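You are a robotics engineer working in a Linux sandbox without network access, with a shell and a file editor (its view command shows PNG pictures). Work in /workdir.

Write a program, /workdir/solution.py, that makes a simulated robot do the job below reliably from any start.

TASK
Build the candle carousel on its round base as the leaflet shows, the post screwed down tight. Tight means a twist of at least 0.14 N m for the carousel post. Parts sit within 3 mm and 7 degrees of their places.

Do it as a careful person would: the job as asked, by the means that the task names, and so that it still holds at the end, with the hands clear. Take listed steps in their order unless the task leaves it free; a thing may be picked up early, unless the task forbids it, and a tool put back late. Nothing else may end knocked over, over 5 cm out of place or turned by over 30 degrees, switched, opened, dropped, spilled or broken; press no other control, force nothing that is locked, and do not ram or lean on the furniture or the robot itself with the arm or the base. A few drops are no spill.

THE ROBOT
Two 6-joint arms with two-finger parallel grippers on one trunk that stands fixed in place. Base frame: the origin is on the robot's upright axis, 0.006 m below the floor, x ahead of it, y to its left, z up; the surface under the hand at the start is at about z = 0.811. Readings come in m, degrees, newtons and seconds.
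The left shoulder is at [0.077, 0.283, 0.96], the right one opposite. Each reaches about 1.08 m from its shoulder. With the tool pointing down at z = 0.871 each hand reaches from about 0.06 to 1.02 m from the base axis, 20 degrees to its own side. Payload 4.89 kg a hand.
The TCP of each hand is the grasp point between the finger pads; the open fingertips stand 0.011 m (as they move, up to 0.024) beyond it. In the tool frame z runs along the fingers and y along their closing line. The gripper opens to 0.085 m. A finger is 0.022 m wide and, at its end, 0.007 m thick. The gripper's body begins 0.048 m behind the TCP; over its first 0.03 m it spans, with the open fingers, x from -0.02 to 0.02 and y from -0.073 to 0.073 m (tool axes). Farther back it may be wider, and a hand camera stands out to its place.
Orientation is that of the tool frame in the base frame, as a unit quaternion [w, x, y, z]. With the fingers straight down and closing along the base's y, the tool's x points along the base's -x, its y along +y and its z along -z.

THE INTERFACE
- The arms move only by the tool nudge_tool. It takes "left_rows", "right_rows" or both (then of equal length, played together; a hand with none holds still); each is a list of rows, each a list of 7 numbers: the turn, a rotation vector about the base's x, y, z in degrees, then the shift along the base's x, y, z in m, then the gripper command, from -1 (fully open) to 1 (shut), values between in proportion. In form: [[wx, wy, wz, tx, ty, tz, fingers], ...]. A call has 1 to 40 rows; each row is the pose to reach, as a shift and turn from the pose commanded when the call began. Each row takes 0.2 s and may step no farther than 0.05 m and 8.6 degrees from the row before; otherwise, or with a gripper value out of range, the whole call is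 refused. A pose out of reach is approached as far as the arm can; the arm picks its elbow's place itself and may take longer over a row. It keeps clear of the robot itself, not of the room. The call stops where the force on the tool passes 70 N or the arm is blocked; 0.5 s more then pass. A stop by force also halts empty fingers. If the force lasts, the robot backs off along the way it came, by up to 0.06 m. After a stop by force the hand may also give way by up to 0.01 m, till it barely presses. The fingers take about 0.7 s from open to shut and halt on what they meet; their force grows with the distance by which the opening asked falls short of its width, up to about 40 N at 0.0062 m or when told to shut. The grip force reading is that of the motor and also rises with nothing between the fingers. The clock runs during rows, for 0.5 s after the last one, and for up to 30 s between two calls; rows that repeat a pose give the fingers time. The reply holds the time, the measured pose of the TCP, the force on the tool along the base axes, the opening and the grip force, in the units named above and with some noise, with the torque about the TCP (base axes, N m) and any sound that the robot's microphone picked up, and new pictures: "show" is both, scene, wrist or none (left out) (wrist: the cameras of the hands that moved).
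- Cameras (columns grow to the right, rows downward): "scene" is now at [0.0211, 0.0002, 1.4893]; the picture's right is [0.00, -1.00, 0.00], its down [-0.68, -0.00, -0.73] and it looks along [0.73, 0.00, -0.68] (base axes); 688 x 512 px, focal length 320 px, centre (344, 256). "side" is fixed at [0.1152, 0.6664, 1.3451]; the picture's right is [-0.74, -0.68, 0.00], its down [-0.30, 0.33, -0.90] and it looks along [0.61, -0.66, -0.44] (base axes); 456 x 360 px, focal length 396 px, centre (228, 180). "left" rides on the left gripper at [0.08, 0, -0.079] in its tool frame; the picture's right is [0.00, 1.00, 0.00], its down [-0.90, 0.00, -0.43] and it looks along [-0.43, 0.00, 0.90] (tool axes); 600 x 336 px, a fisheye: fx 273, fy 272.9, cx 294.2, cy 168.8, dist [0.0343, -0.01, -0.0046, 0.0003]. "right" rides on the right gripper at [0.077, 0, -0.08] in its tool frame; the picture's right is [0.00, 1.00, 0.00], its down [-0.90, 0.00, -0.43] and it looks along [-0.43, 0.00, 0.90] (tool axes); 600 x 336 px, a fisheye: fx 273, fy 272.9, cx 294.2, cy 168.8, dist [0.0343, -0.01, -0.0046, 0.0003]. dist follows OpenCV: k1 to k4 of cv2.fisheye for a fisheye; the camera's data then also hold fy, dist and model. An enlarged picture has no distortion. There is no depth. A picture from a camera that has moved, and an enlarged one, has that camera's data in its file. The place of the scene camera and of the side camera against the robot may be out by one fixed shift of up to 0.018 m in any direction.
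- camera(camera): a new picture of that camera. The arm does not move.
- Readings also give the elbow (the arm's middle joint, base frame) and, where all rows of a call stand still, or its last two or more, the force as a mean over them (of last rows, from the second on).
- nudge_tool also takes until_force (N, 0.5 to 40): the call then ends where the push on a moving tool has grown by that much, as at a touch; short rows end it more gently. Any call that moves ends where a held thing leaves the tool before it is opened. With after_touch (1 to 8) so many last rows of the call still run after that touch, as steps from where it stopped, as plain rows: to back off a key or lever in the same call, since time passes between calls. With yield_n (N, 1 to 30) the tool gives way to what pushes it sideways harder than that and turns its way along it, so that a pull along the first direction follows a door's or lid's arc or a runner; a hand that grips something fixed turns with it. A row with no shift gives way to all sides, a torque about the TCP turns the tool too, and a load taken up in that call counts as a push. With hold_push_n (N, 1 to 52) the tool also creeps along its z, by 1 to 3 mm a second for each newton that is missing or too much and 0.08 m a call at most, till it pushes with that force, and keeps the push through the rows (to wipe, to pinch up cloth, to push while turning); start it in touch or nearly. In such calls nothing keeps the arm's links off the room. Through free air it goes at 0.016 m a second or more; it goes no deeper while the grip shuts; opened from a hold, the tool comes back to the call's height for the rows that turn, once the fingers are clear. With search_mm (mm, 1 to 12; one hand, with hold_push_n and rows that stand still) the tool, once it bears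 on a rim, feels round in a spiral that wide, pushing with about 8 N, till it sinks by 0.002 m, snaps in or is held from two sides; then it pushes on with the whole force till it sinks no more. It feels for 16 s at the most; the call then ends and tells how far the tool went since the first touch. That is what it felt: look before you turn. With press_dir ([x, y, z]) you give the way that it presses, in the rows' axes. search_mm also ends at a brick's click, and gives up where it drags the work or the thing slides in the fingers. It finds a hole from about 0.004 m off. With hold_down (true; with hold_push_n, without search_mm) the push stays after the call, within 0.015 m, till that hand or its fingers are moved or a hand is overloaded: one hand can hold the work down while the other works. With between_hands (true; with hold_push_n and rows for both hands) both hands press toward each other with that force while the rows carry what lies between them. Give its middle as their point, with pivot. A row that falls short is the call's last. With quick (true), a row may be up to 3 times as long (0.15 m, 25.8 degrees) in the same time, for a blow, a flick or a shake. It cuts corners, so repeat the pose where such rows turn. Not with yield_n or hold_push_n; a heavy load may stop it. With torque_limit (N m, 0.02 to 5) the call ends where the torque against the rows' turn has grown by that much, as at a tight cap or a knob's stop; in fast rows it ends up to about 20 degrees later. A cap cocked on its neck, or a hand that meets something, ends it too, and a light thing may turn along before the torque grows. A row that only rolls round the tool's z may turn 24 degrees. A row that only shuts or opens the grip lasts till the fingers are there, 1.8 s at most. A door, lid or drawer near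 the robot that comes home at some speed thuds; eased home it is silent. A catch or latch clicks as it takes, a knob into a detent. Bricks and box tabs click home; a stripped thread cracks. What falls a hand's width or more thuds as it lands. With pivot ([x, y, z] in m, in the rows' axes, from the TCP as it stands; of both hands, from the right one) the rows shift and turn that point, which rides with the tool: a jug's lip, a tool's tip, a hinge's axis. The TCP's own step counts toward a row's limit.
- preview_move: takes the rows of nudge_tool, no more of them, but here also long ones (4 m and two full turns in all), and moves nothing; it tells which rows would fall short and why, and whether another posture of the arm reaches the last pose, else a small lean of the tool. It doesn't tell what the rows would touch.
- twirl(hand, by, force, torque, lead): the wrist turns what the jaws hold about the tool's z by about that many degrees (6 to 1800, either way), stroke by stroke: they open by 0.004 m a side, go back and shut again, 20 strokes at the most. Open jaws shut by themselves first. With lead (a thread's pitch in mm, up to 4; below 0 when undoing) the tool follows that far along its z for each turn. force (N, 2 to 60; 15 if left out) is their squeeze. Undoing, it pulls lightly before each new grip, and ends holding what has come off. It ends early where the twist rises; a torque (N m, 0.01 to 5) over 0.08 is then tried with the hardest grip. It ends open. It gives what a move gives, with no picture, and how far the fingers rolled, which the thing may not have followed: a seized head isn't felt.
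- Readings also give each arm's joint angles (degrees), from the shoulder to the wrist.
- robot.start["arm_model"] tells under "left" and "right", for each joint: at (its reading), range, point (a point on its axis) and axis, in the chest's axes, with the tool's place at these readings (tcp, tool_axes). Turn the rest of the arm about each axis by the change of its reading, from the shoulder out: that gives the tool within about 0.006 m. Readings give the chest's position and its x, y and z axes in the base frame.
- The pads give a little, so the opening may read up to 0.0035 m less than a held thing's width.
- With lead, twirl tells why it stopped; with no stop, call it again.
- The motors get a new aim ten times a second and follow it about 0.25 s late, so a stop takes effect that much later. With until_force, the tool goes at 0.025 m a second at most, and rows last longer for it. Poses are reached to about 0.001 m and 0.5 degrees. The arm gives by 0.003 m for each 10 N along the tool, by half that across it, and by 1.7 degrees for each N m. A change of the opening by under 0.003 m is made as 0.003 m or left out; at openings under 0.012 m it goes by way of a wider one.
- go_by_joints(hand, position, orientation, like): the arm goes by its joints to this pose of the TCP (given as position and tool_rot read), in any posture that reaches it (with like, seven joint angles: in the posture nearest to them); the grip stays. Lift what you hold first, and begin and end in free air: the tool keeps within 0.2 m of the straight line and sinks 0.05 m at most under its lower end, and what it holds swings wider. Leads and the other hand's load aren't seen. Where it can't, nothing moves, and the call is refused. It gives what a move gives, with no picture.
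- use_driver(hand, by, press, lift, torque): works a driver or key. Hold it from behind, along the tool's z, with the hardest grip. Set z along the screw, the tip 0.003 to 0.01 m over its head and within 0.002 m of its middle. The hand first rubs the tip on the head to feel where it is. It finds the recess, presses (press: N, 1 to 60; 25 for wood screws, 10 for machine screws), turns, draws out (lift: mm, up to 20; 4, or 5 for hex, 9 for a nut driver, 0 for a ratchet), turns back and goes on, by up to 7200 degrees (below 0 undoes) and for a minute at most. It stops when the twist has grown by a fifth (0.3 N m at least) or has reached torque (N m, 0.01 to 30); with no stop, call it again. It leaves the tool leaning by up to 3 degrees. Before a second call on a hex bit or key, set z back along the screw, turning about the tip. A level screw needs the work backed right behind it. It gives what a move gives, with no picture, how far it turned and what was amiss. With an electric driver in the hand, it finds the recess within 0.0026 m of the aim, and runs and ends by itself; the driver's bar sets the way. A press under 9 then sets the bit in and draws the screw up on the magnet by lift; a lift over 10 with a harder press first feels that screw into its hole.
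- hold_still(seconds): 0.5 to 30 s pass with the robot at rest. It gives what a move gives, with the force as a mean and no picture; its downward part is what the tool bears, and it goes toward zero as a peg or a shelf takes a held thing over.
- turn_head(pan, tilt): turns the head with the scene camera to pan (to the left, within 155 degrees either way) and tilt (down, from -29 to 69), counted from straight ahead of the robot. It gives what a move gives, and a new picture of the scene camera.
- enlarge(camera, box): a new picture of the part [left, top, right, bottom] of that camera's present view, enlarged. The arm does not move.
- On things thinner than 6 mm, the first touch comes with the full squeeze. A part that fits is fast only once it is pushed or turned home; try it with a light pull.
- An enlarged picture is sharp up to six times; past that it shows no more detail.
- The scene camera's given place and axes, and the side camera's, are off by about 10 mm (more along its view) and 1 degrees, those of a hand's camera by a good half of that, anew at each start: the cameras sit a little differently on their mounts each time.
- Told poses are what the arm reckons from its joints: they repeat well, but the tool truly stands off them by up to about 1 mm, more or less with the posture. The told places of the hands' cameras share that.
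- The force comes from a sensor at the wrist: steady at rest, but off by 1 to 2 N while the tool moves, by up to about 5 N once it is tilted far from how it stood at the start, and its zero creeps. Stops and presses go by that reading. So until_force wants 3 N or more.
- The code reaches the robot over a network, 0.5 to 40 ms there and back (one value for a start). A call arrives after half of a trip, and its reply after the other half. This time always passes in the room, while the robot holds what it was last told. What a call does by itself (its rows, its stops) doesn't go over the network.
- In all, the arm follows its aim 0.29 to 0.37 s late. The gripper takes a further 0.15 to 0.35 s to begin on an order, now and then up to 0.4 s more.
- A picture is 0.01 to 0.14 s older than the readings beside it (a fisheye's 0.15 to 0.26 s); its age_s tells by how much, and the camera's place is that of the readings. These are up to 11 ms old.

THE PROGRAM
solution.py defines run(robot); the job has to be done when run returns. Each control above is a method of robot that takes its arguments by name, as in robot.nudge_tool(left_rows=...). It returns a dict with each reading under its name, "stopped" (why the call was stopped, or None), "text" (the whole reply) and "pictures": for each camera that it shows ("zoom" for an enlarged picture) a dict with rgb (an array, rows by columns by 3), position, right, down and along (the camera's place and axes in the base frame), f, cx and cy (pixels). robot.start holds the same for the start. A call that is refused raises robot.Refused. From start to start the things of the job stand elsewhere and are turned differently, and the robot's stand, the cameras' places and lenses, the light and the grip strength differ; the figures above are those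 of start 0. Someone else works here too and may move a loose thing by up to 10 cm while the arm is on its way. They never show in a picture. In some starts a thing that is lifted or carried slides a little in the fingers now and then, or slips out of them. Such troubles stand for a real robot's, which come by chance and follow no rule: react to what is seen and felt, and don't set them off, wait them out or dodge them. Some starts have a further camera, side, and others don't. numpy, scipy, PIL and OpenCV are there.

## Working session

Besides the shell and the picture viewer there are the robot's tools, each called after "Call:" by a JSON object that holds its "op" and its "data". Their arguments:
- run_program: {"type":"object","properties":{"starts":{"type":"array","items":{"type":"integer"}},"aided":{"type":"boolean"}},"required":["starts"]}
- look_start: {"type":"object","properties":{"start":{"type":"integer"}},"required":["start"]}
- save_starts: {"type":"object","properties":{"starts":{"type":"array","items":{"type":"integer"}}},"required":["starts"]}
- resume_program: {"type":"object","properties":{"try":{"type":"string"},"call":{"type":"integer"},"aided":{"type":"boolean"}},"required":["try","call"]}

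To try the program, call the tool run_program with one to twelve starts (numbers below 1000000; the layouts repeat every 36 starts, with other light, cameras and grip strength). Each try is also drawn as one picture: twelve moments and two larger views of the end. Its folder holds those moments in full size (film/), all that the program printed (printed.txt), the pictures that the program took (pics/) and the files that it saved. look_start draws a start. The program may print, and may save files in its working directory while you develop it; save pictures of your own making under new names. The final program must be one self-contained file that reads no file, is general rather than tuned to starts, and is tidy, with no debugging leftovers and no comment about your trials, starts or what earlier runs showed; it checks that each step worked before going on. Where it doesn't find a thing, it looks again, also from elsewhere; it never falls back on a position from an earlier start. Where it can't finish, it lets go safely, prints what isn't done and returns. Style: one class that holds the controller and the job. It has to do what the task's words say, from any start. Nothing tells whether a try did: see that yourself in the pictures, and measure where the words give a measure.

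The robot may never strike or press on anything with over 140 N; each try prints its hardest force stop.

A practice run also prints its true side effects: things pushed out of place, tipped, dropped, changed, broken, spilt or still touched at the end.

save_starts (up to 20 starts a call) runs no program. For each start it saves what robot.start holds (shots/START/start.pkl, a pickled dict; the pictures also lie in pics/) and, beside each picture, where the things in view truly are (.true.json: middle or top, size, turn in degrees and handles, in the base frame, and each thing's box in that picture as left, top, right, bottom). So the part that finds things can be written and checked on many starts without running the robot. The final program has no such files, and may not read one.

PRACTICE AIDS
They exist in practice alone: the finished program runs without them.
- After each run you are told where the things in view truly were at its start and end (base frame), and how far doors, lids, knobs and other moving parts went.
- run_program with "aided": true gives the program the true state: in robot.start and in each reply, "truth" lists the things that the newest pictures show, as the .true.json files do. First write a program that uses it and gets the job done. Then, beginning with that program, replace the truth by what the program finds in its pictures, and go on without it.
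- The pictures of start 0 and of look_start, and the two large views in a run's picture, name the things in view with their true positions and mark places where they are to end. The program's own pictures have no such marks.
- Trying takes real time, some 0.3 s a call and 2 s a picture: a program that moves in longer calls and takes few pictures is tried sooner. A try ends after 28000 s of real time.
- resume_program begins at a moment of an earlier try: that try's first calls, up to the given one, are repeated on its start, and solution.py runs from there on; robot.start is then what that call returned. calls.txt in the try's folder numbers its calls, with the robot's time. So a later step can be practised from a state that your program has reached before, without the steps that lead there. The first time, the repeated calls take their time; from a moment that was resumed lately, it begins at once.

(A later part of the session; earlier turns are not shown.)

View /workdir/dev/m0.png

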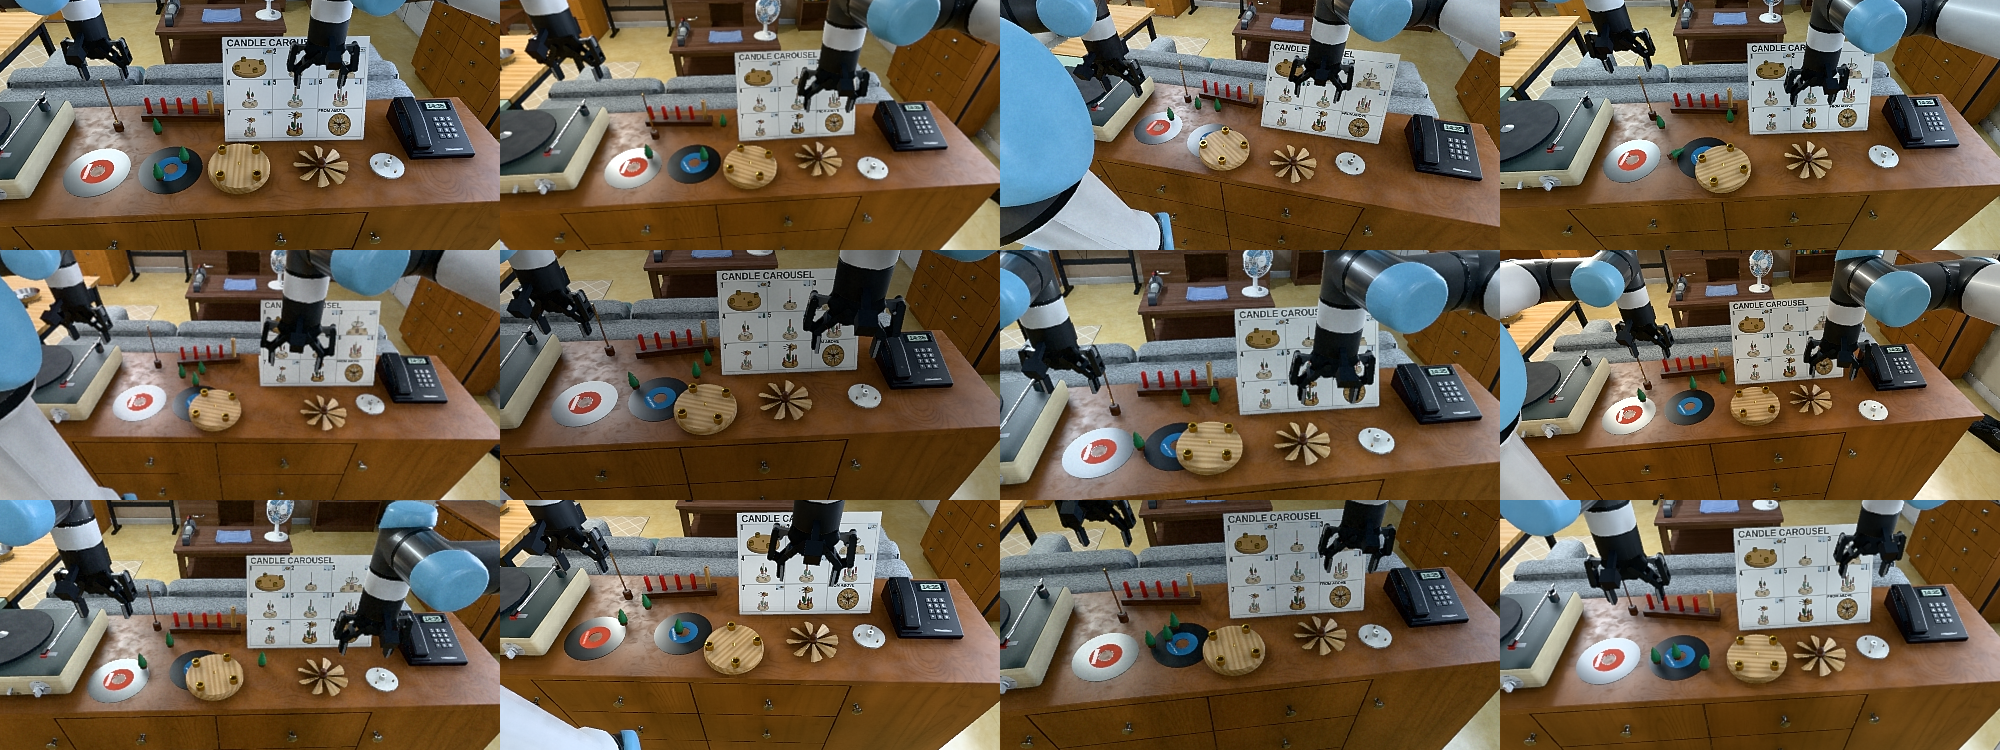

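```bash
cd /workdir; cat > solution.py <<'E'
import numpy as np
from PIL import Image
def run(robot):
    n=6
    r=robot.nudge_tool(right_rows=[[0,0,0,-0.1*(i+1)/n,-0.27*(i+1)/n,0.05*(i+1)/n,-1] for i in range(n)],
       left_rows=[[0,0,0,-0.1*(i+1)/n,0.15*(i+1)/n,0.1*(i+1)/n,-1] for i in range(n)],show='scene')
    print(r['text'])
    for b in [[305,150,470,270],[312,160,365,200],[360,160,413,200],[408,160,465,200],[312,195,365,232],[360,195,413,232],[408,195,465,232],[312,226,365,264],[360,226,413,264],[405,226,462,264],
        [290,255,370,320],[380,260,445,312],[452,265,502,305],[228,200,312,260],[170,195,240,258],[230,260,295,315]]:
        r=robot.enlarge(camera='scene',box=b)
        z=r['pictures']['zoom']
        print({k:v for k,v in z.items() if k!='rgb'},z['rgb'].shape)
E
```

```text
(no output)
```

Call:
{"op": "run_program", "data": {"starts": [0]}}

```text
start 0: the program ran to its end; ended at 2 s after 17 calls; force stops 0; side effects: none; picture: runs/003_start0/film.png
truly, at the start (base frame, m): carousel base middle [0.599, 0.04, 0.831], turned -179.0 degrees; carousel platform middle [0.614, -0.373, 0.822], turned 175.0 degrees; toy fir tree middle [0.568, 0.252, 0.843], turned 154.0 degrees; toy fir tree middle [0.631, 0.194, 0.843], turned -139.0 degrees; toy fir tree middle [0.753, 0.296, 0.841], turned -76.0 degrees; carousel sleeve middle [0.827, 0.136, 0.866], turned -90.0 degrees; carousel fan wheel middle [0.607, -0.186, 0.831], turned -93.0 degrees; short red candle middle [0.827, 0.336, 0.855], turned -90.0 degrees; short red candle middle [0.827, 0.286, 0.855], turned -90.0 degrees; short red candle middle [0.827, 0.236, 0.855], turned -90.0 degrees; short red candle middle [0.827, 0.186, 0.855], turned -90.0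 degrees; carousel post middle [0.768, 0.422, 0.903], turned -72.0 degrees; slow waltzes record middle [0.593, 0.429, 0.812], turned 3.0 degrees; candle carousel leaflet middle [0.813, -0.122, 0.943], turned -89.0 degrees; harbor songs record middle [0.603, 0.229, 0.812], turned 33.0 degrees; tonearm middle [0.697, 0.625, 0.922], turned to 0.0 degrees (shut 0.0, open 39.0)
truly, at the end (base frame, m): carousel base middle [0.599, 0.04, 0.831], turned -179.0 degrees; carousel platform middle [0.614, -0.373, 0.822], turned 175.0 degrees; toy fir tree middle [0.568, 0.252, 0.843], turned 154.0 degrees; toy fir tree middle [0.631, 0.194, 0.843], turned -139.0 degrees; toy fir tree middle [0.753, 0.296, 0.841], turned -76.0 degrees; carousel sleeve middle [0.827, 0.136, 0.866], turned -90.0 degrees; carousel fan wheel middle [0.607, -0.186, 0.831], turned -93.0 degrees; short red candle middle [0.827, 0.336, 0.855], turned -90.0 degrees; short red candle middle [0.827, 0.286, 0.855], turned -90.0 degrees; short red candle middle [0.827, 0.236, 0.855], turned -90.0 degrees; short red candle middle [0.827, 0.186, 0.855], turned -90.0 degrees; carousel post middle [0.768, 0.422, 0.903], turned -72.0 degrees; tonearm needle middle [0.553, 0.62, 0.915], slid to 0.0001 (shut 0.0, open 0.012); tonearm middle [0.697, 0.625, 0.922], turned to 0.0 degrees (shut 0.0, open 39.0); handset middle [0.73, -0.472, 0.876], turned -88.0 degrees; record player volume knob middle [0.481, 0.634, 0.847], turned to 0.0 degrees (shut 0.0, open 200.0)
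truly, parts that move: tonearm turns from 0 (shut) to 39 (open) degrees: 0 at the start, 0 to 0 on the way, 0 at the end; tonearm needle slides from 0 (shut) to 12 (open) mm: 0.1 at the start, 0.1 to 0.1 on the way, 0.1 at the end; record player volume knob turns from 0 (shut) to 200 (open) degrees: 0 at the start, 0 to 0 on the way, 0 at the end
[-0.682 , -0.0018, -0.7314]), 'along': array([ 0.7313,  0.0019, -0.682 ]), 'f': 3861.8, 'cx': -772.5, 'cy': 769.0, 'age_s': 0.049} (512, 688, 3)
{'position': array([2.1000e-02, 2.0000e-04, 1.4894e+00]), 'right': array([ 0.0027, -1.    ,  0.    ]), 'down': array([-0.682 , -0.0018, -0.7314]), 'along': array([ 0.7313,  0.0019, -0.682 ]), 'f': 4153.2, 'cx': 415.4, 'cy': 398.8, 'age_s': 0.025} (512, 688, 3)
{'position': array([2.1000e-02, 2.0000e-04, 1.4894e+00]), 'right': array([ 0.0027, -1.    ,  0.    ]), 'down': array([-0.682 , -0.0018, -0.7313]), 'along': array([ 0.7313,  0.0019, -0.682 ]), 'f': 4153.2, 'cx': -207.7, 'cy': 398.8, 'age_s': 0.035} (512, 688, 3)
{'position': array([2.1000e-02, 3.0000e-04, 1.4894e+00]), 'right': array([ 0.0027, -1.    ,  0.    ]), 'down': array([-0.682 , -0.0018, -0.7313]), 'along': array([ 0.7313,  0.0019, -0.682 ]), 'f': 3861.8, 'cx': -736.3, 'cy': 388.8, 'age_s': 0.022} (512, 688, 3)
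{'position': array([2.1000e-02, 3.0000e-04, 1.4893e+00]), 'right': array([ 0.0027, -1.    ,  0.    ]), 'down': array([-0.682 , -0.0018, -0.7313]), 'along': array([ 0.7313,  0.0019, -0.682 ]), 'f': 2520.2, 'cx': 454.3, 'cy': 7.9, 'age_s': 0.032} (512, 688, 3)
{'position': array([2.1100e-02, 3.0000e-04, 1.4893e+00]), 'right': array([ 0.0027, -1.    ,  0.    ]), 'down': array([-0.682 , -0.0018, -0.7313]), 'along': array([ 0.7313,  0.0019, -0.682 ]), 'f': 3150.2, 'cx': -330.5, 'cy': -39.4, 'age_s': 0.042} (512, 688, 3)
{'position': array([2.1100e-02, 3.0000e-04, 1.4893e+00]), 'right': array([ 0.0027, -1.    ,  0.    ]), 'down': array([-0.682 , -0.0018, -0.7313]), 'along': array([ 0.7313,  0.0019, -0.682 ]), 'f': 4095.3, 'cx': -1358.4, 'cy': -115.2, 'age_s': 0.029} (512, 688, 3)
{'position': array([2.1100e-02, 3.0000e-04, 1.4893e+00]), 'right': array([ 0.0027, -1.    ,  0.    ]), 'down': array([-0.682 , -0.0018, -0.7313]), 'along': array([ 0.7313,  0.002 , -0.682 ]), 'f': 2620.5, 'cx': 950.1, 'cy': 469.0, 'age_s': 0.039} (512, 688, 3)
{'position': array([2.1100e-02, 3.0000e-04, 1.4893e+00]), 'right': array([ 0.0027, -1.    ,  0.    ]), 'down': array([-0.6821, -0.0018, -0.7313]), 'along': array([ 0.7313,  0.002 , -0.6821]), 'f': 2600.2, 'cx': 1473.7, 'cy': 495.7, 'age_s': 0.049} (512, 688, 3)
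{'position': array([2.1100e-02, 3.0000e-04, 1.4893e+00]), 'right': array([ 0.0027, -1.    ,  0.    ]), 'down': array([-0.6821, -0.0018, -0.7313]), 'along': array([ 0.7313,  0.002 , -0.6821]), 'f': 2978.4, 'cx': 1102.7, 'cy': -37.2, 'age_s': 0.025} (512, 688, 3)
```

```bash
cd /workdir; ls runs/003_start0 runs/003_start0/pics; head -30 runs/003_start0/printed.txt; cat runs/003_start0/calls.txt | head -5; cat > dev/mont.py <<'E'
import sys
from PIL import Image
def mont(files,out,cols=3,scale=1.0):
    ims=[Image.open(f).convert('RGB') for f in files]
    ims=[i.resize((int(i.width*scale),int(i.height*scale)),Image.LANCZOS) for i in ims]
    w=max(i.width for i in ims);h=max(i.height for i in ims)
    W=Image.new('RGB',(w*cols,h*((len(ims)+cols-1)//cols)))
    for k,i in enumerate(ims): W.paste(i,(k%cols*w,k//cols*h))
    W.save(out)
if __name__=='__main__':
    mont(sys.argv[4:],sys.argv[1],int(sys.argv[2]),float(sys.argv[3]))
E
f=($(ls runs/003_start0/pics/*zoom*.png)); python3 dev/mont.py dev/a.png 3 0.9 ${f[@]:1:9};  python3 dev/mont.py dev/b.png 3 0.9 ${f[@]:10:6}; cp ${f[0]} dev/c.png
```

```text
runs/003_start0:
calls.txt
film
film.png
pics
printed.txt
solution.py

runs/003_start0/pics:
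000_left.json
000_left.png
000_right.json
000_right.png
000_scene.json
000_scene.png
000_side.json
000_side.png
001_scene.json
001_scene.png
002_zoom.json
002_zoom.png
003_zoom.json
003_zoom.png
004_zoom.json
004_zoom.png
005_zoom.json
005_zoom.png
006_zoom.json
006_zoom.png
007_zoom.json
007_zoom.png
008_zoom.json
008_zoom.png
009_zoom.json
009_zoom.png
010_zoom.json
010_zoom.png
011_zoom.json
011_zoom.png
012_zoom.json
012_zoom.png
013_zoom.json
013_zoom.png
014_zoom.json
014_zoom.png
015_zoom.json
015_zoom.png
016_zoom.json
016_zoom.png
017_zoom.json
017_zoom.png
clock: 1.9
left_position: [0.582, 0.5123, 1.1607]
left_tool_rot: [0.0, 0.0, 1.0, -0.001]
left_wrist_force: [0.2, 0.3, 0.0]
left_torque: [-0.04, 0.02, -0.01]
left_gripper_width: 0.0852
left_gripper_force: 0.0
left_joint angles: [-24.7, 2.9, 0.0, 84.4, 87.3, 89.9, -24.7]
left_elbow: [0.0818, 0.4228, 1.3841]
right_position: [0.5078, -0.4143, 1.1387]
right_tool_rot: [0.001, 0.001, 1.0, 0.002]
right_wrist_force: [0.1, 1.7, 0.6]
right_torque: [-0.25, 0.03, 0.0]
right_gripper_width: 0.0852
right_gripper_force: 0.1
right_joint angles: [-16.8, -8.8, 0.0, 98.7, 89.9, 89.8, -16.7]
right_elbow: [0.0, -0.3948, 1.3801]
left joints allow a turn about the tool's z of: [150.0, -200.0]
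right joints allow a turn about the tool's z of: [190.0, -150.0]
chest position: [-0.0001, 0.0001, 0.9599]
chest axes: [[1.0, 0.0, 0.0], [0.0, 1.0, 0.0], [0.0, 0.0, 1.0]]
head pan, tilt: [0.2, 43.0]
{'position': array([2.1100e-02, 2.0000e-04, 1.4894e+00]), 'right': array([ 0.0026, -1.    ,  0.    ]), 'down': array([-0.682 , -0.0018, -0.7313]), 'along': array([ 0.7313,  0.002 , -0.682 ]), 'f': 1334.1, 'cx': 162.6, 'cy': 447.8, 'age_s': 0.046} (512, 688, 3)
{'position': array([2.1000e-02, 2.0000e-04, 1.4894e+00]), 'right': array([ 0.0026, -1.    ,  0.    ]), 'down': array([-0.682 , -0.0018, -0.7313]), 'along': array([ 0.7313,  0.0019, -0.682 ]), 'f': 4095.3, 'cx': 414.4, 'cy': 1228.8, 'age_s': 0.022} (512, 688, 3)
{'position': array([2.1000e-02, 2.0000e-04, 1.4894e+00]), 'right': array([ 0.0026, -1.    ,  0.    ]), 'down': array([-0.682 , -0.0018, -0.7313]), 'along': array([ 0.7313,  0.0019, -0.682 ]), 'f': 4095.3, 'cx': -200.0, 'cy': 1228.8, 'age_s': 0.032} (512, 688, 3)
{'position': array([2.1000e-02, 2.0000e-04, 1.4894e+00]), 'right': array([ 0.0026, -1.    ,  0.    ]), 'down': array([-0.682 , -0.0018, -0.7313]), 'along': array([ 0.7313,  0.0019, -0.682 ]), 'f': 3861.8, 'cx': -772.5, 'cy': 1173.3, 'age_s': 0.042} (512, 688, 3)
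{'position': array([2.1000e-02, 2.0000e-04, 1.4894e+00]), 'right': array([ 0.0026, -1.    ,  0.    ]), 'down': array([-0.682 , -0.0018, -0.7313]), 'along': array([ 0.7313,  0.0019, -0.682 ]), 'f': 4153.2, 'cx': 415.4, 'cy': 807.7, 'age_s': 0.019} (512, 688, 3)
{'position': array([2.1000e-02, 2.0000e-04, 1.4894e+00]), 'right': array([ 0.0027, -1.    ,  0.    ]), 'down': array([-0.682 , -0.0018, -0.7314]), 'along': array([ 0.7313,  0.0019, -0.682 ]), 'f': 4153.2, 'cx': -207.7, 'cy': 807.7, 'age_s': 0.029} (512, 688, 3)
{'position': array([2.1000e-02, 2.0000e-04, 1.4894e+00]), 'right': array([ 0.0027, -1.    ,  0.    ]), 'down': array([-0.682 , -0.0018, -0.7314]), 'along': array([ 0.7313,  0.0019, -0.682 ]), 'f': 3861.8, 'cx': -772.5, 'cy': 769.0, 'age_s': 0.049} (512, 688, 3)
{'position': array([2.1000e-02, 2.0000e-04, 1.4894e+00]), 'right': array([ 0.0027, -1.    ,  0.    ]), 'down': array([-0.682 , -0.0018, -0.7314]), 'along': array([ 0.7313,  0.0019, -0.682 ]), 'f': 4153.2, 'cx': 415.4, 'cy': 398.8, 'age_s': 0.025} (512, 688, 3)
1 1.9 s nudge_tool
2 1.9 s enlarge
3 1.9 s enlarge
4 1.9 s enlarge
5 2.0 s enlarge
```

View /workdir/dev/c.png

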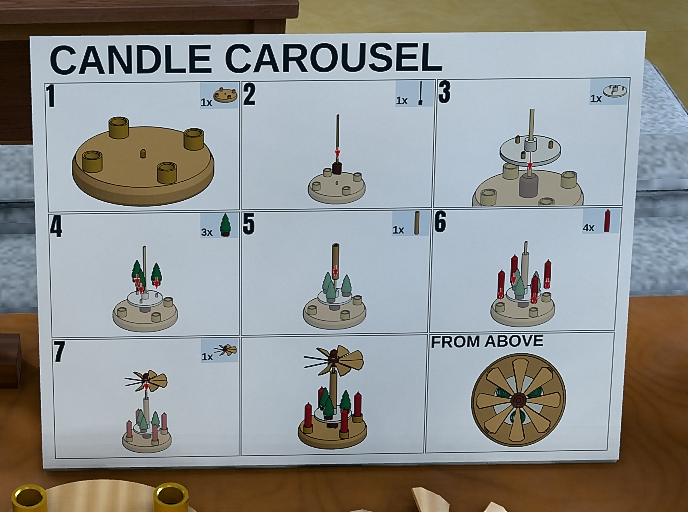

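View /workdir/dev/a.png

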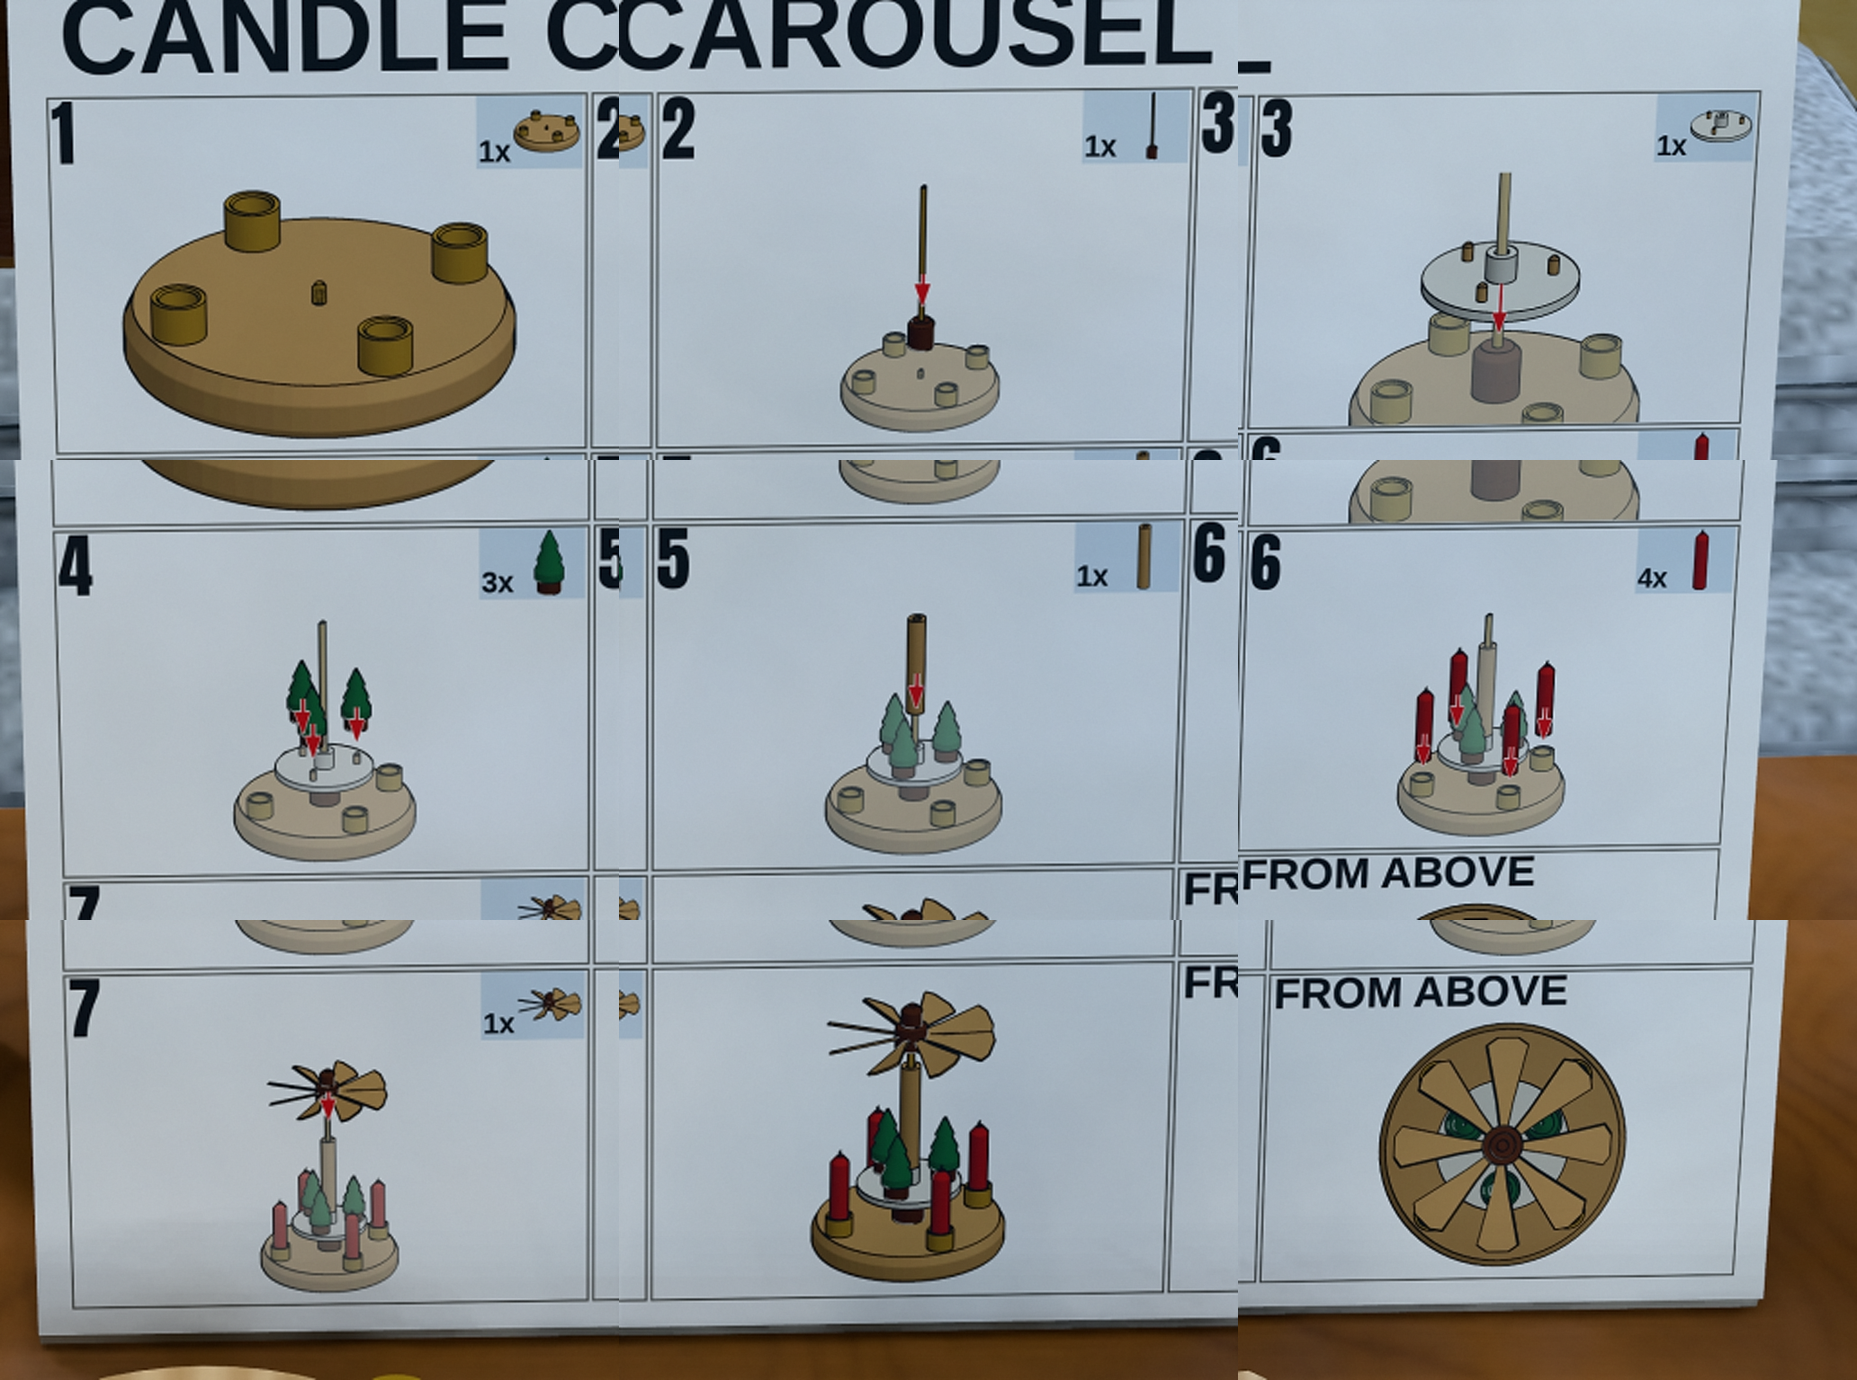

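View /workdir/dev/b.png

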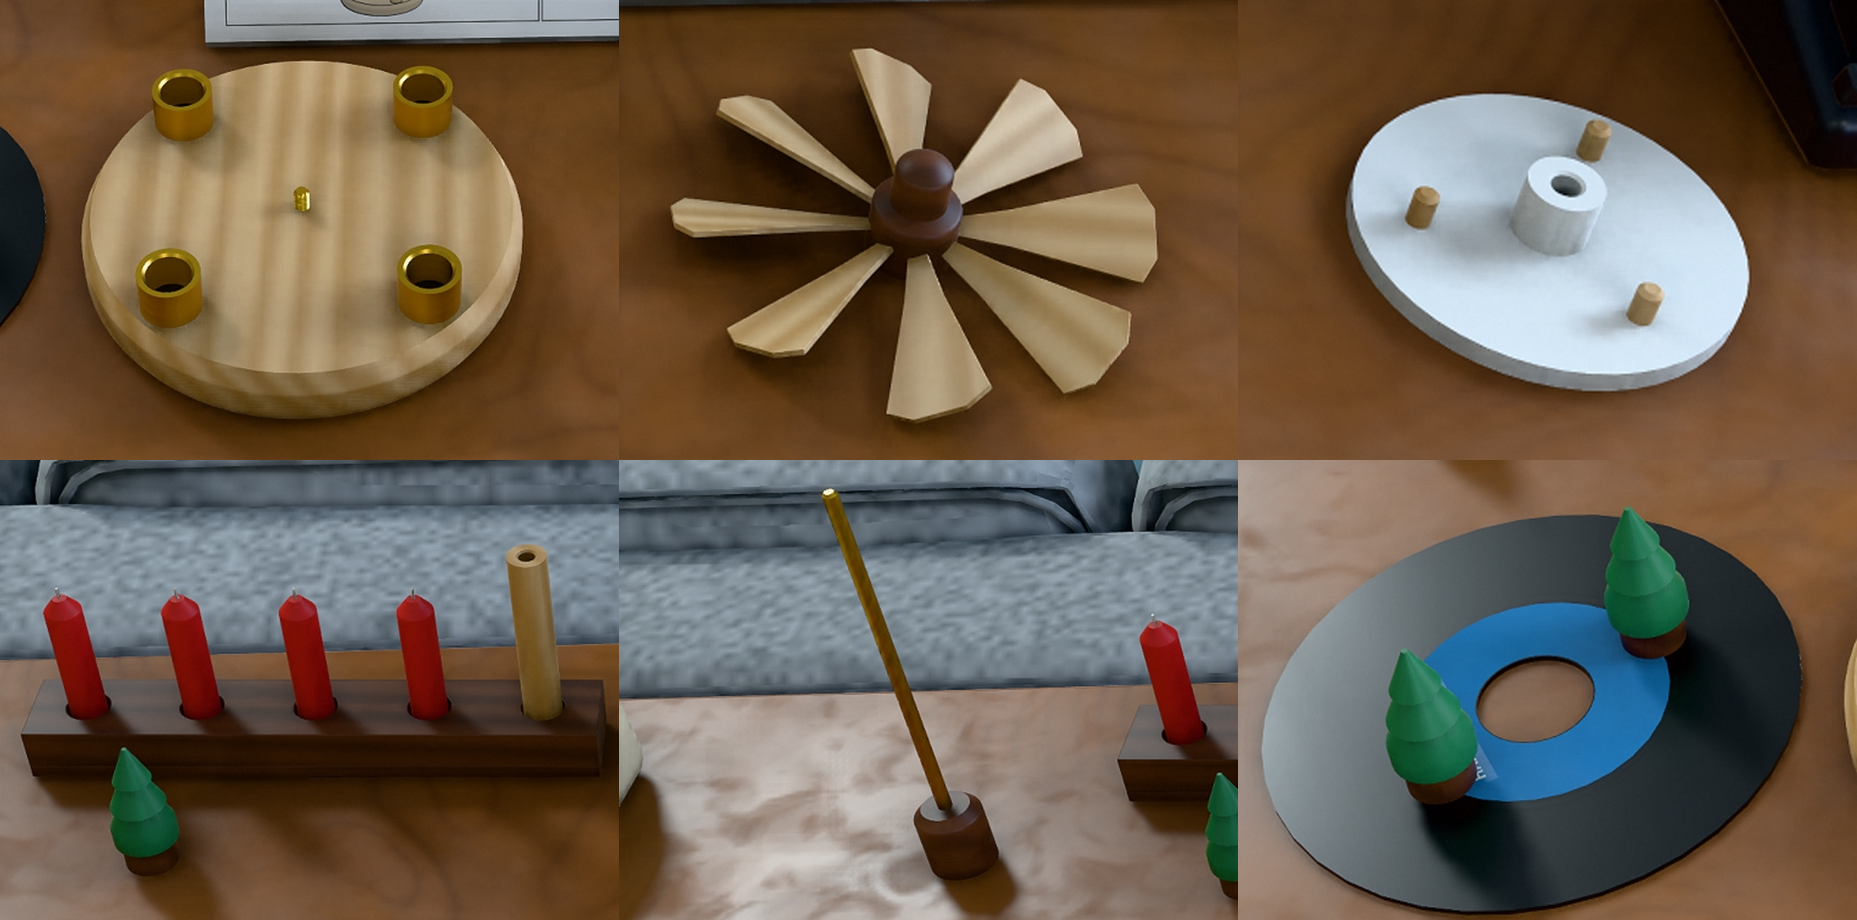

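View /workdir/runs/003_start0/film.png

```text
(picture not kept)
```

```bash
cd /workdir; cat > dev/lib0.py <<'E'
import numpy as np, pickle, cv2
from scipy.spatial.transform import Rotation as Rot
def unit(v):
    v=np.asarray(v,float); return v/np.linalg.norm(v)
def rotv(v): return Rot.from_rotvec(v).as_matrix()
def tool(az,lean):
    """camera side points to azimuth az (deg); lean>0: body leans toward az (camera below)"""
    a=np.radians(az); l=np.radians(lean)
    u=np.array([np.cos(a),np.sin(a),0]); Z=np.array([0,0,1.])
    z=-np.cos(l)*Z-np.sin(l)*u
    x=np.cos(l)*u-np.sin(l)*Z
    return np.column_stack([x,np.cross(z,x),z])
class Bot:
    def __init__(s,robot):
        s.r=robot; s.st=robot.start; s.g={h:1-2*min(s.st[h+'_gripper_width'],0.085)/0.085 for h in('left','right')}
        for h in s.g:
            if s.st[h+'_gripper_force']>10: s.g[h]=1
        s.log=[]
    def pose(s,h):
        q=s.st[h+'_tool_rot']; return np.array(s.st[h+'_position']),Rot.from_quat([*q[1:],q[0]]).as_matrix()
    def take(s,r):
        if 'left_position' in r: s.st=r
        return r
    def move(s,h,p=None,R=None,step=0.04,ang=8,hold=0,**kw):
        p0,R0=s.pose(h)
        d=np.zeros(3) if p is None else np.array(p)-p0
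        w=np.zeros(3) if R is None else np.degrees(Rot.from_matrix(R@R0.T).as_rotvec())
        n=int(max(1,np.ceil(np.linalg.norm(d)/step),np.ceil(np.linalg.norm(w)/ang))); n=min(n,40-hold)
        rows=[[*(w*(i+1)/n),*(d*(i+1)/n),s.g[h]] for i in range(n)]
        rows+=[rows[-1]]*hold
        r=s.take(s.r.nudge_tool(**{h+'_rows':[[float(x) for x in q] for q in rows]},**kw))
        if r['stopped']: print('STOP',h,r['stopped'])
        return r
    def rel(s,h,d,**kw): return s.move(h,s.pose(h)[0]+d,None,**kw)
    def grip(s,h,w):
        s.g[h]=float(np.clip(1-2*w/0.085,-1,1))
        return s.take(s.r.nudge_tool(**{h+'_rows':[[0,0,0,0,0,0,s.g[h]]]*2}))
    def cam(s,c,tag=''):
        r=s.take(s.r.camera(camera=c)); p=r['pictures'][c]; s.keep(c,p,r,tag); s.last=r; return p
    def zoom(s,c,box,tag=''):
        r=s.take(s.r.enlarge(camera=c,box=[int(b) for b in box])); p=r['pictures']['zoom']; s.keep(c,p,r,tag,box); s.last=r; return p
    def keep(s,c,p,r,tag,box=None):
        s.log.append(dict(cam=c,pic=p,tag=tag,box=box,truth=r.get('truth'),st={k:v for k,v in s.st.items() if k not in('pictures','text','truth')}))
    def save(s): pickle.dump(s.log,open('log.pkl','wb'))
    def show(s,h,tag=''):
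        print(tag,'t',s.st['clock'],'p',s.st[h+'_position'],'F',s.st[h+'_wrist_force'],'T',s.st[h+'_torque'],'w',s.st[h+'_gripper_width'],s.st[h+'_gripper_force'],'q',s.st[h+'_joint angles'],s.st['stopped'])
def proj(pic,P):
    P=np.atleast_2d(P)-np.array(pic['position'])
    c=P@np.array([pic['right'],pic['down'],pic['along']]).T
    if pic.get('model')=='fisheye':
        r=np.hypot(c[:,0],c[:,1])+1e-12; th=np.arctan2(r,c[:,2]); k=pic['dist']
        td=th*(1+k[0]*th**2+k[1]*th**4+k[2]*th**6+k[3]*th**8)
        return np.c_[pic['f']*td*c[:,0]/r+pic['cx'],pic['fy']*td*c[:,1]/r+pic['cy']]
    return np.c_[pic['f']*c[:,0]/c[:,2]+pic['cx'],pic.get('fy',pic['f'])*c[:,1]/c[:,2]+pic['cy']]
def boxfor(pic,c,r):
    c=np.array(c); u=proj(pic,c)[0]; d=np.linalg.norm(c-pic['position']); k=pic['f']*r/d
    H,W=pic['rgb'].shape[:2]
    return [max(0,u[0]-k),max(0,u[1]-k),min(W,u[0]+k),min(H,u[1]+k)]
E
cat > dev/e1.py <<'E'
def run(robot):
    import os,sys,time
    print(os.getcwd(),os.path.exists('/workdir/dev/lib0.py'),cv2.__version__,os.cpu_count())
    b=Bot(robot)
    print(robot.start.get('truth'))
    b.move('right',[0.5,-0.4,1.15])
    b.move('left',[0.45,0.2,1.15])
    b.move('left',[0.40,0.0,1.12],tool(180,-35)); b.show('left')
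    for k,(w,roll) in enumerate([(0.085,0),(0.04,0),(0.02,0),(0.02,90),(0.02,-90)]):
        b.grip('left',w)
        if roll<0: b.move('left',None,tool(180,-35))
        b.move('left',[0.40,0.0,1.12],tool(180,-35)@rotv([0,0,np.radians(roll)]),hold=2); b.show('left')
        sc=b.cam('scene'); p,R=b.pose('left')
        b.zoom('scene',boxfor(sc,p-0.06*R[:,2],0.115),'grip')
        if k<3:
            b.cam('left','fing'); z=b.zoom('left',[200,200,400,336],'fingz'); print({k:v for k,v in z.items() if k!='rgb'},z['rgb'].shape, b.last.keys(), b.last['text'])
    b.save()
E
cat dev/lib0.py dev/e1.py > solution.py
```

```text
(no output)
```

Call:
{"op": "run_program", "data": {"starts": [0], "aided": true}}

```text
start 0: the program ran to its end; ended at 27 s after 30 calls; force stops 0; side effects: none; picture: runs/004_start0/film.png
truly, at the start (base frame, m): carousel base middle [0.599, 0.04, 0.831], turned -179.0 degrees; carousel platform middle [0.614, -0.373, 0.822], turned 175.0 degrees; toy fir tree middle [0.568, 0.252, 0.843], turned 154.0 degrees; toy fir tree middle [0.631, 0.194, 0.843], turned -139.0 degrees; toy fir tree middle [0.753, 0.296, 0.841], turned -76.0 degrees; carousel sleeve middle [0.827, 0.136, 0.866], turned -90.0 degrees; carousel fan wheel middle [0.607, -0.186, 0.831], turned -93.0 degrees; short red candle middle [0.827, 0.336, 0.855], turned -90.0 degrees; short red candle middle [0.827, 0.286, 0.855], turned -90.0 degrees; short red candle middle [0.827, 0.236, 0.855], turned -90.0 degrees; short red candle middle [0.827, 0.186, 0.855], turned -90.0 degrees; carousel post middle [0.768, 0.422, 0.903], turned -72.0 degrees; slow waltzes record middle [0.593, 0.429, 0.812], turned 3.0 degrees; candle carousel leaflet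 middle [0.813, -0.122, 0.943], turned -89.0 degrees; harbor songs record middle [0.603, 0.229, 0.812], turned 33.0 degrees; tonearm middle [0.697, 0.625, 0.922], turned to 0.0 degrees (shut 0.0, open 39.0)
truly, at the end (base frame, m): carousel base middle [0.599, 0.04, 0.831], turned -179.0 degrees; carousel platform middle [0.614, -0.373, 0.822], turned 175.0 degrees; toy fir tree middle [0.568, 0.252, 0.843], turned 154.0 degrees; toy fir tree middle [0.631, 0.194, 0.843], turned -139.0 degrees; toy fir tree middle [0.753, 0.296, 0.841], turned -76.0 degrees; carousel sleeve middle [0.827, 0.136, 0.866], turned -90.0 degrees; carousel fan wheel middle [0.607, -0.186, 0.831], turned -93.0 degrees; short red candle middle [0.827, 0.336, 0.855], turned -90.0 degrees; short red candle middle [0.827, 0.286, 0.855], turned -90.0 degrees; short red candle middle [0.827, 0.236, 0.855], turned -90.0 degrees; short red candle middle [0.827, 0.186, 0.855], turned -90.0 degrees; carousel post middle [0.768, 0.422, 0.903], turned -72.0 degrees; handset middle [0.73, -0.472, 0.876], turned -88.0 degrees; desk phone zero key middle [0.7, -0.572, 0.849], slid to -0.0 (shut 0.0, open 0.002); desk phone nine key middle [0.72, -0.591, 0.854], slid to -0.0 (shut 0.0, open 0.002); desk phone middle [0.74, -0.535, 0.854], turned -87.0 degrees
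truly, parts that move: tonearm turns from 0 (shut) to 39 (open) degrees: 0 at the start, 0 to 0 on the way, 0 at the end; desk phone zero key slides from 0 (shut) to 2 (open) mm: -0 at the start, -0 to -0 on the way, -0 at the end; desk phone nine key slides from 0 (shut) to 2 (open) mm: -0 at the start, -0 to -0 on the way, -0 at the end
 -0.122, 0.943], 'size': [0.42, 0.193, 0.265], 'yaw': -89.0, 'tilt': 0, 'foot_top_z': [0.811, 1.076]}, {'name': 'harbor songs record', 'centre': [0.603, 0.229, 0.812], 'size': [0.175, 0.171, 0.002], 'yaw': 33.0, 'tilt': 0, 'foot_top_z': [0.811, 0.813]}, {'name': 'tonearm', 'centre': [0.697, 0.625, 0.922], 'handles': [[0.623, 0.621, 0.923]], 'moves': 'turns', 'axis': [0.0, 0.0, -1.0], 'pivot': [0.778, 0.628, 0.921], 'now': 0.0, 'shut_open': [0.0, 39.0]}]
 t 6.5 p [0.3997, 0.0001, 1.1204] F [0.1, -0.7, -0.3] T [0.13, 0.04, -0.11] w 0.0852 0.2 q [29.1, 20.0, 0.0, 68.3, 56.8, 73.9, 24.5] None
 t 8.9 p [0.4007, 0.0004, 1.1203] F [-0.3, -0.3, -0.1] T [0.09, -0.03, -0.08] w 0.0852 0.0 q [29.0, 20.1, 0.0, 68.2, 56.7, 73.7, 24.3] None
{'position': array([3.8080e-01, 2.0000e-04, 1.2307e+00]), 'right': array([ 0.0016,  1.    , -0.0019]), 'down': array([ 0.9857, -0.0019, -0.1682]), 'along': array([-0.1682, -0.0017, -0.9857]), 'f': 688.2, 'cx': 280.6, 'cy': 8.0, 'age_s': 0.19} (600, 600, 3) dict_keys(['stopped', 'text', '2.52 times; it has an f, cx and cy of its own', 'truth', 'pictures']) 2.52 times; it has an f, cx and cy of its own
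 t 12.0 p [0.3996, 0.0, 1.1194] F [-0.3, -0.7, 0.2] T [0.14, -0.06, -0.12] w 0.0396 0.1 q [29.3, 19.9, 0.0, 68.5, 57.2, 74.2, 24.9] None
{'position': array([ 3.7870e-01, -1.0000e-03,  1.2295e+00]), 'right': array([0.0017, 1.    , 0.0072]), 'down': array([ 9.873e-01, -5.000e-04, -1.591e-01]), 'along': array([-0.1591,  0.0074, -0.9872]), 'f': 688.2, 'cx': 280.6, 'cy': 8.0, 'age_s': 0.186} (600, 600, 3) dict_keys(['stopped', 'text', '2.52 times; it has an f, cx and cy of its own', 'truth', 'pictures']) 2.52 times; it has an f, cx and cy of its own
 t 14.8 p [0.4, 0.0003, 1.1202] F [0.0, -0.7, 0.3] T [0.14, -0.02, -0.12] w 0.0197 0.0 q [29.1, 20.0, 0.0, 68.3, 56.8, 73.7, 24.4] None
{'position': array([ 0.3798, -0.    ,  1.2307]), 'right': array([ 0.0018,  1.    , -0.0016]), 'down': array([ 0.9857, -0.0021, -0.1682]), 'along': array([-0.1682, -0.0013, -0.9857]), 'f': 688.2, 'cx': 280.6, 'cy': 8.0, 'age_s': 0.193} (600, 600, 3) dict_keys(['stopped', 'text', '2.52 times; it has an f, cx and cy of its own', 'truth', 'pictures']) 2.52 times; it has an f, cx and cy of its own
 t 19.5 p [0.4, 0.0002, 1.1201] F [-0.4, -0.1, 0.4] T [0.07, -0.08, -0.06] w 0.0197 0.0 q [29.1, 20.0, 0.0, 68.4, 56.9, 73.7, -65.6] None
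 t 27.2 p [0.4002, -0.0, 1.1199] F [-0.3, -0.7, 0.5] T [0.13, -0.08, -0.11] w 0.0197 0.0 q [29.1, 20.2, 0.0, 68.2, 56.7, 73.8, 114.2] None
```

```bash
cd /workdir; head -c 300 runs/004_start0/printed.txt; ls runs/004_start0 runs/004_start0/pics; cat > dev/v1.py <<'E'
import sys; sys.path.insert(0,'/workdir/dev')
from lib0 import *
L=pickle.load(open('runs/004_start0/log.pkl','rb'))
ims=[]
for e in L:
    if e['tag']!='grip': continue
    st=e['st']; q=st['left_tool_rot']; p=np.array(st['left_position']); R=Rot.from_quat([*q[1:],q[0]]).as_matrix()
    im=(255*(e['pic']['rgb']/255.)**0.55).astype(np.uint8).copy()
    v=unit(p-e['pic']['position']); ax=1 if abs(v@R[:,0])>0.7 else 0
    for z in range(-180,41,20):
        for a in range(-100,101,20):
            u=proj(e['pic'],p+R[:,2]*z/1000+R[:,ax]*a/1000)[0]
            cv2.circle(im,tuple(np.int32(u)),2 if a and z else 3,(255,0,0) if a and z else (255,255,0),-1)
    ims.append(cv2.resize(im,(660,660)))
ims.append(ims[0]*0)
cv2.imwrite('dev/a.png',np.vstack([np.hstack(ims[:3]),np.hstack(ims[3:6])])[:,:,::-1])
E
python3 dev/v1.py
```

```text
/workdir/runs/004_start0 True 4.12.0 2
[{'name': 'carousel base', 'centre': [0.599, 0.04, 0.831], 'size': [0.17, 0.17, 0.041], 'yaw': -179.0, 'tilt': 0, 'foot_top_z': [0.811, 0.852]}, {'name': 'carousel platform', 'centre': [0.614, -0.373, 0.822], 'size': [0.092, 0.092, 0.022], 'yaw': 175.0, 'tilt':runs/004_start0:
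calls.txt
film
film.png
log.pkl
pics
printed.txt
solution.py

runs/004_start0/pics:
000_left.json
000_left.png
000_right.json
000_right.png
000_scene.json
000_scene.png
000_side.json
000_side.png
007_scene.json
007_scene.png
008_zoom.json
008_zoom.png
009_left.json
009_left.png
010_zoom.json
010_zoom.png
013_scene.json
013_scene.png
014_zoom.json
014_zoom.png
015_left.json
015_left.png
016_zoom.json
016_zoom.png
019_scene.json
019_scene.png
020_zoom.json
020_zoom.png
021_left.json
021_left.png
022_zoom.json
022_zoom.png
025_scene.json
025_scene.png
026_zoom.json
026_zoom.png
031_scene.json
031_scene.png
032_zoom.json
032_zoom.png
```

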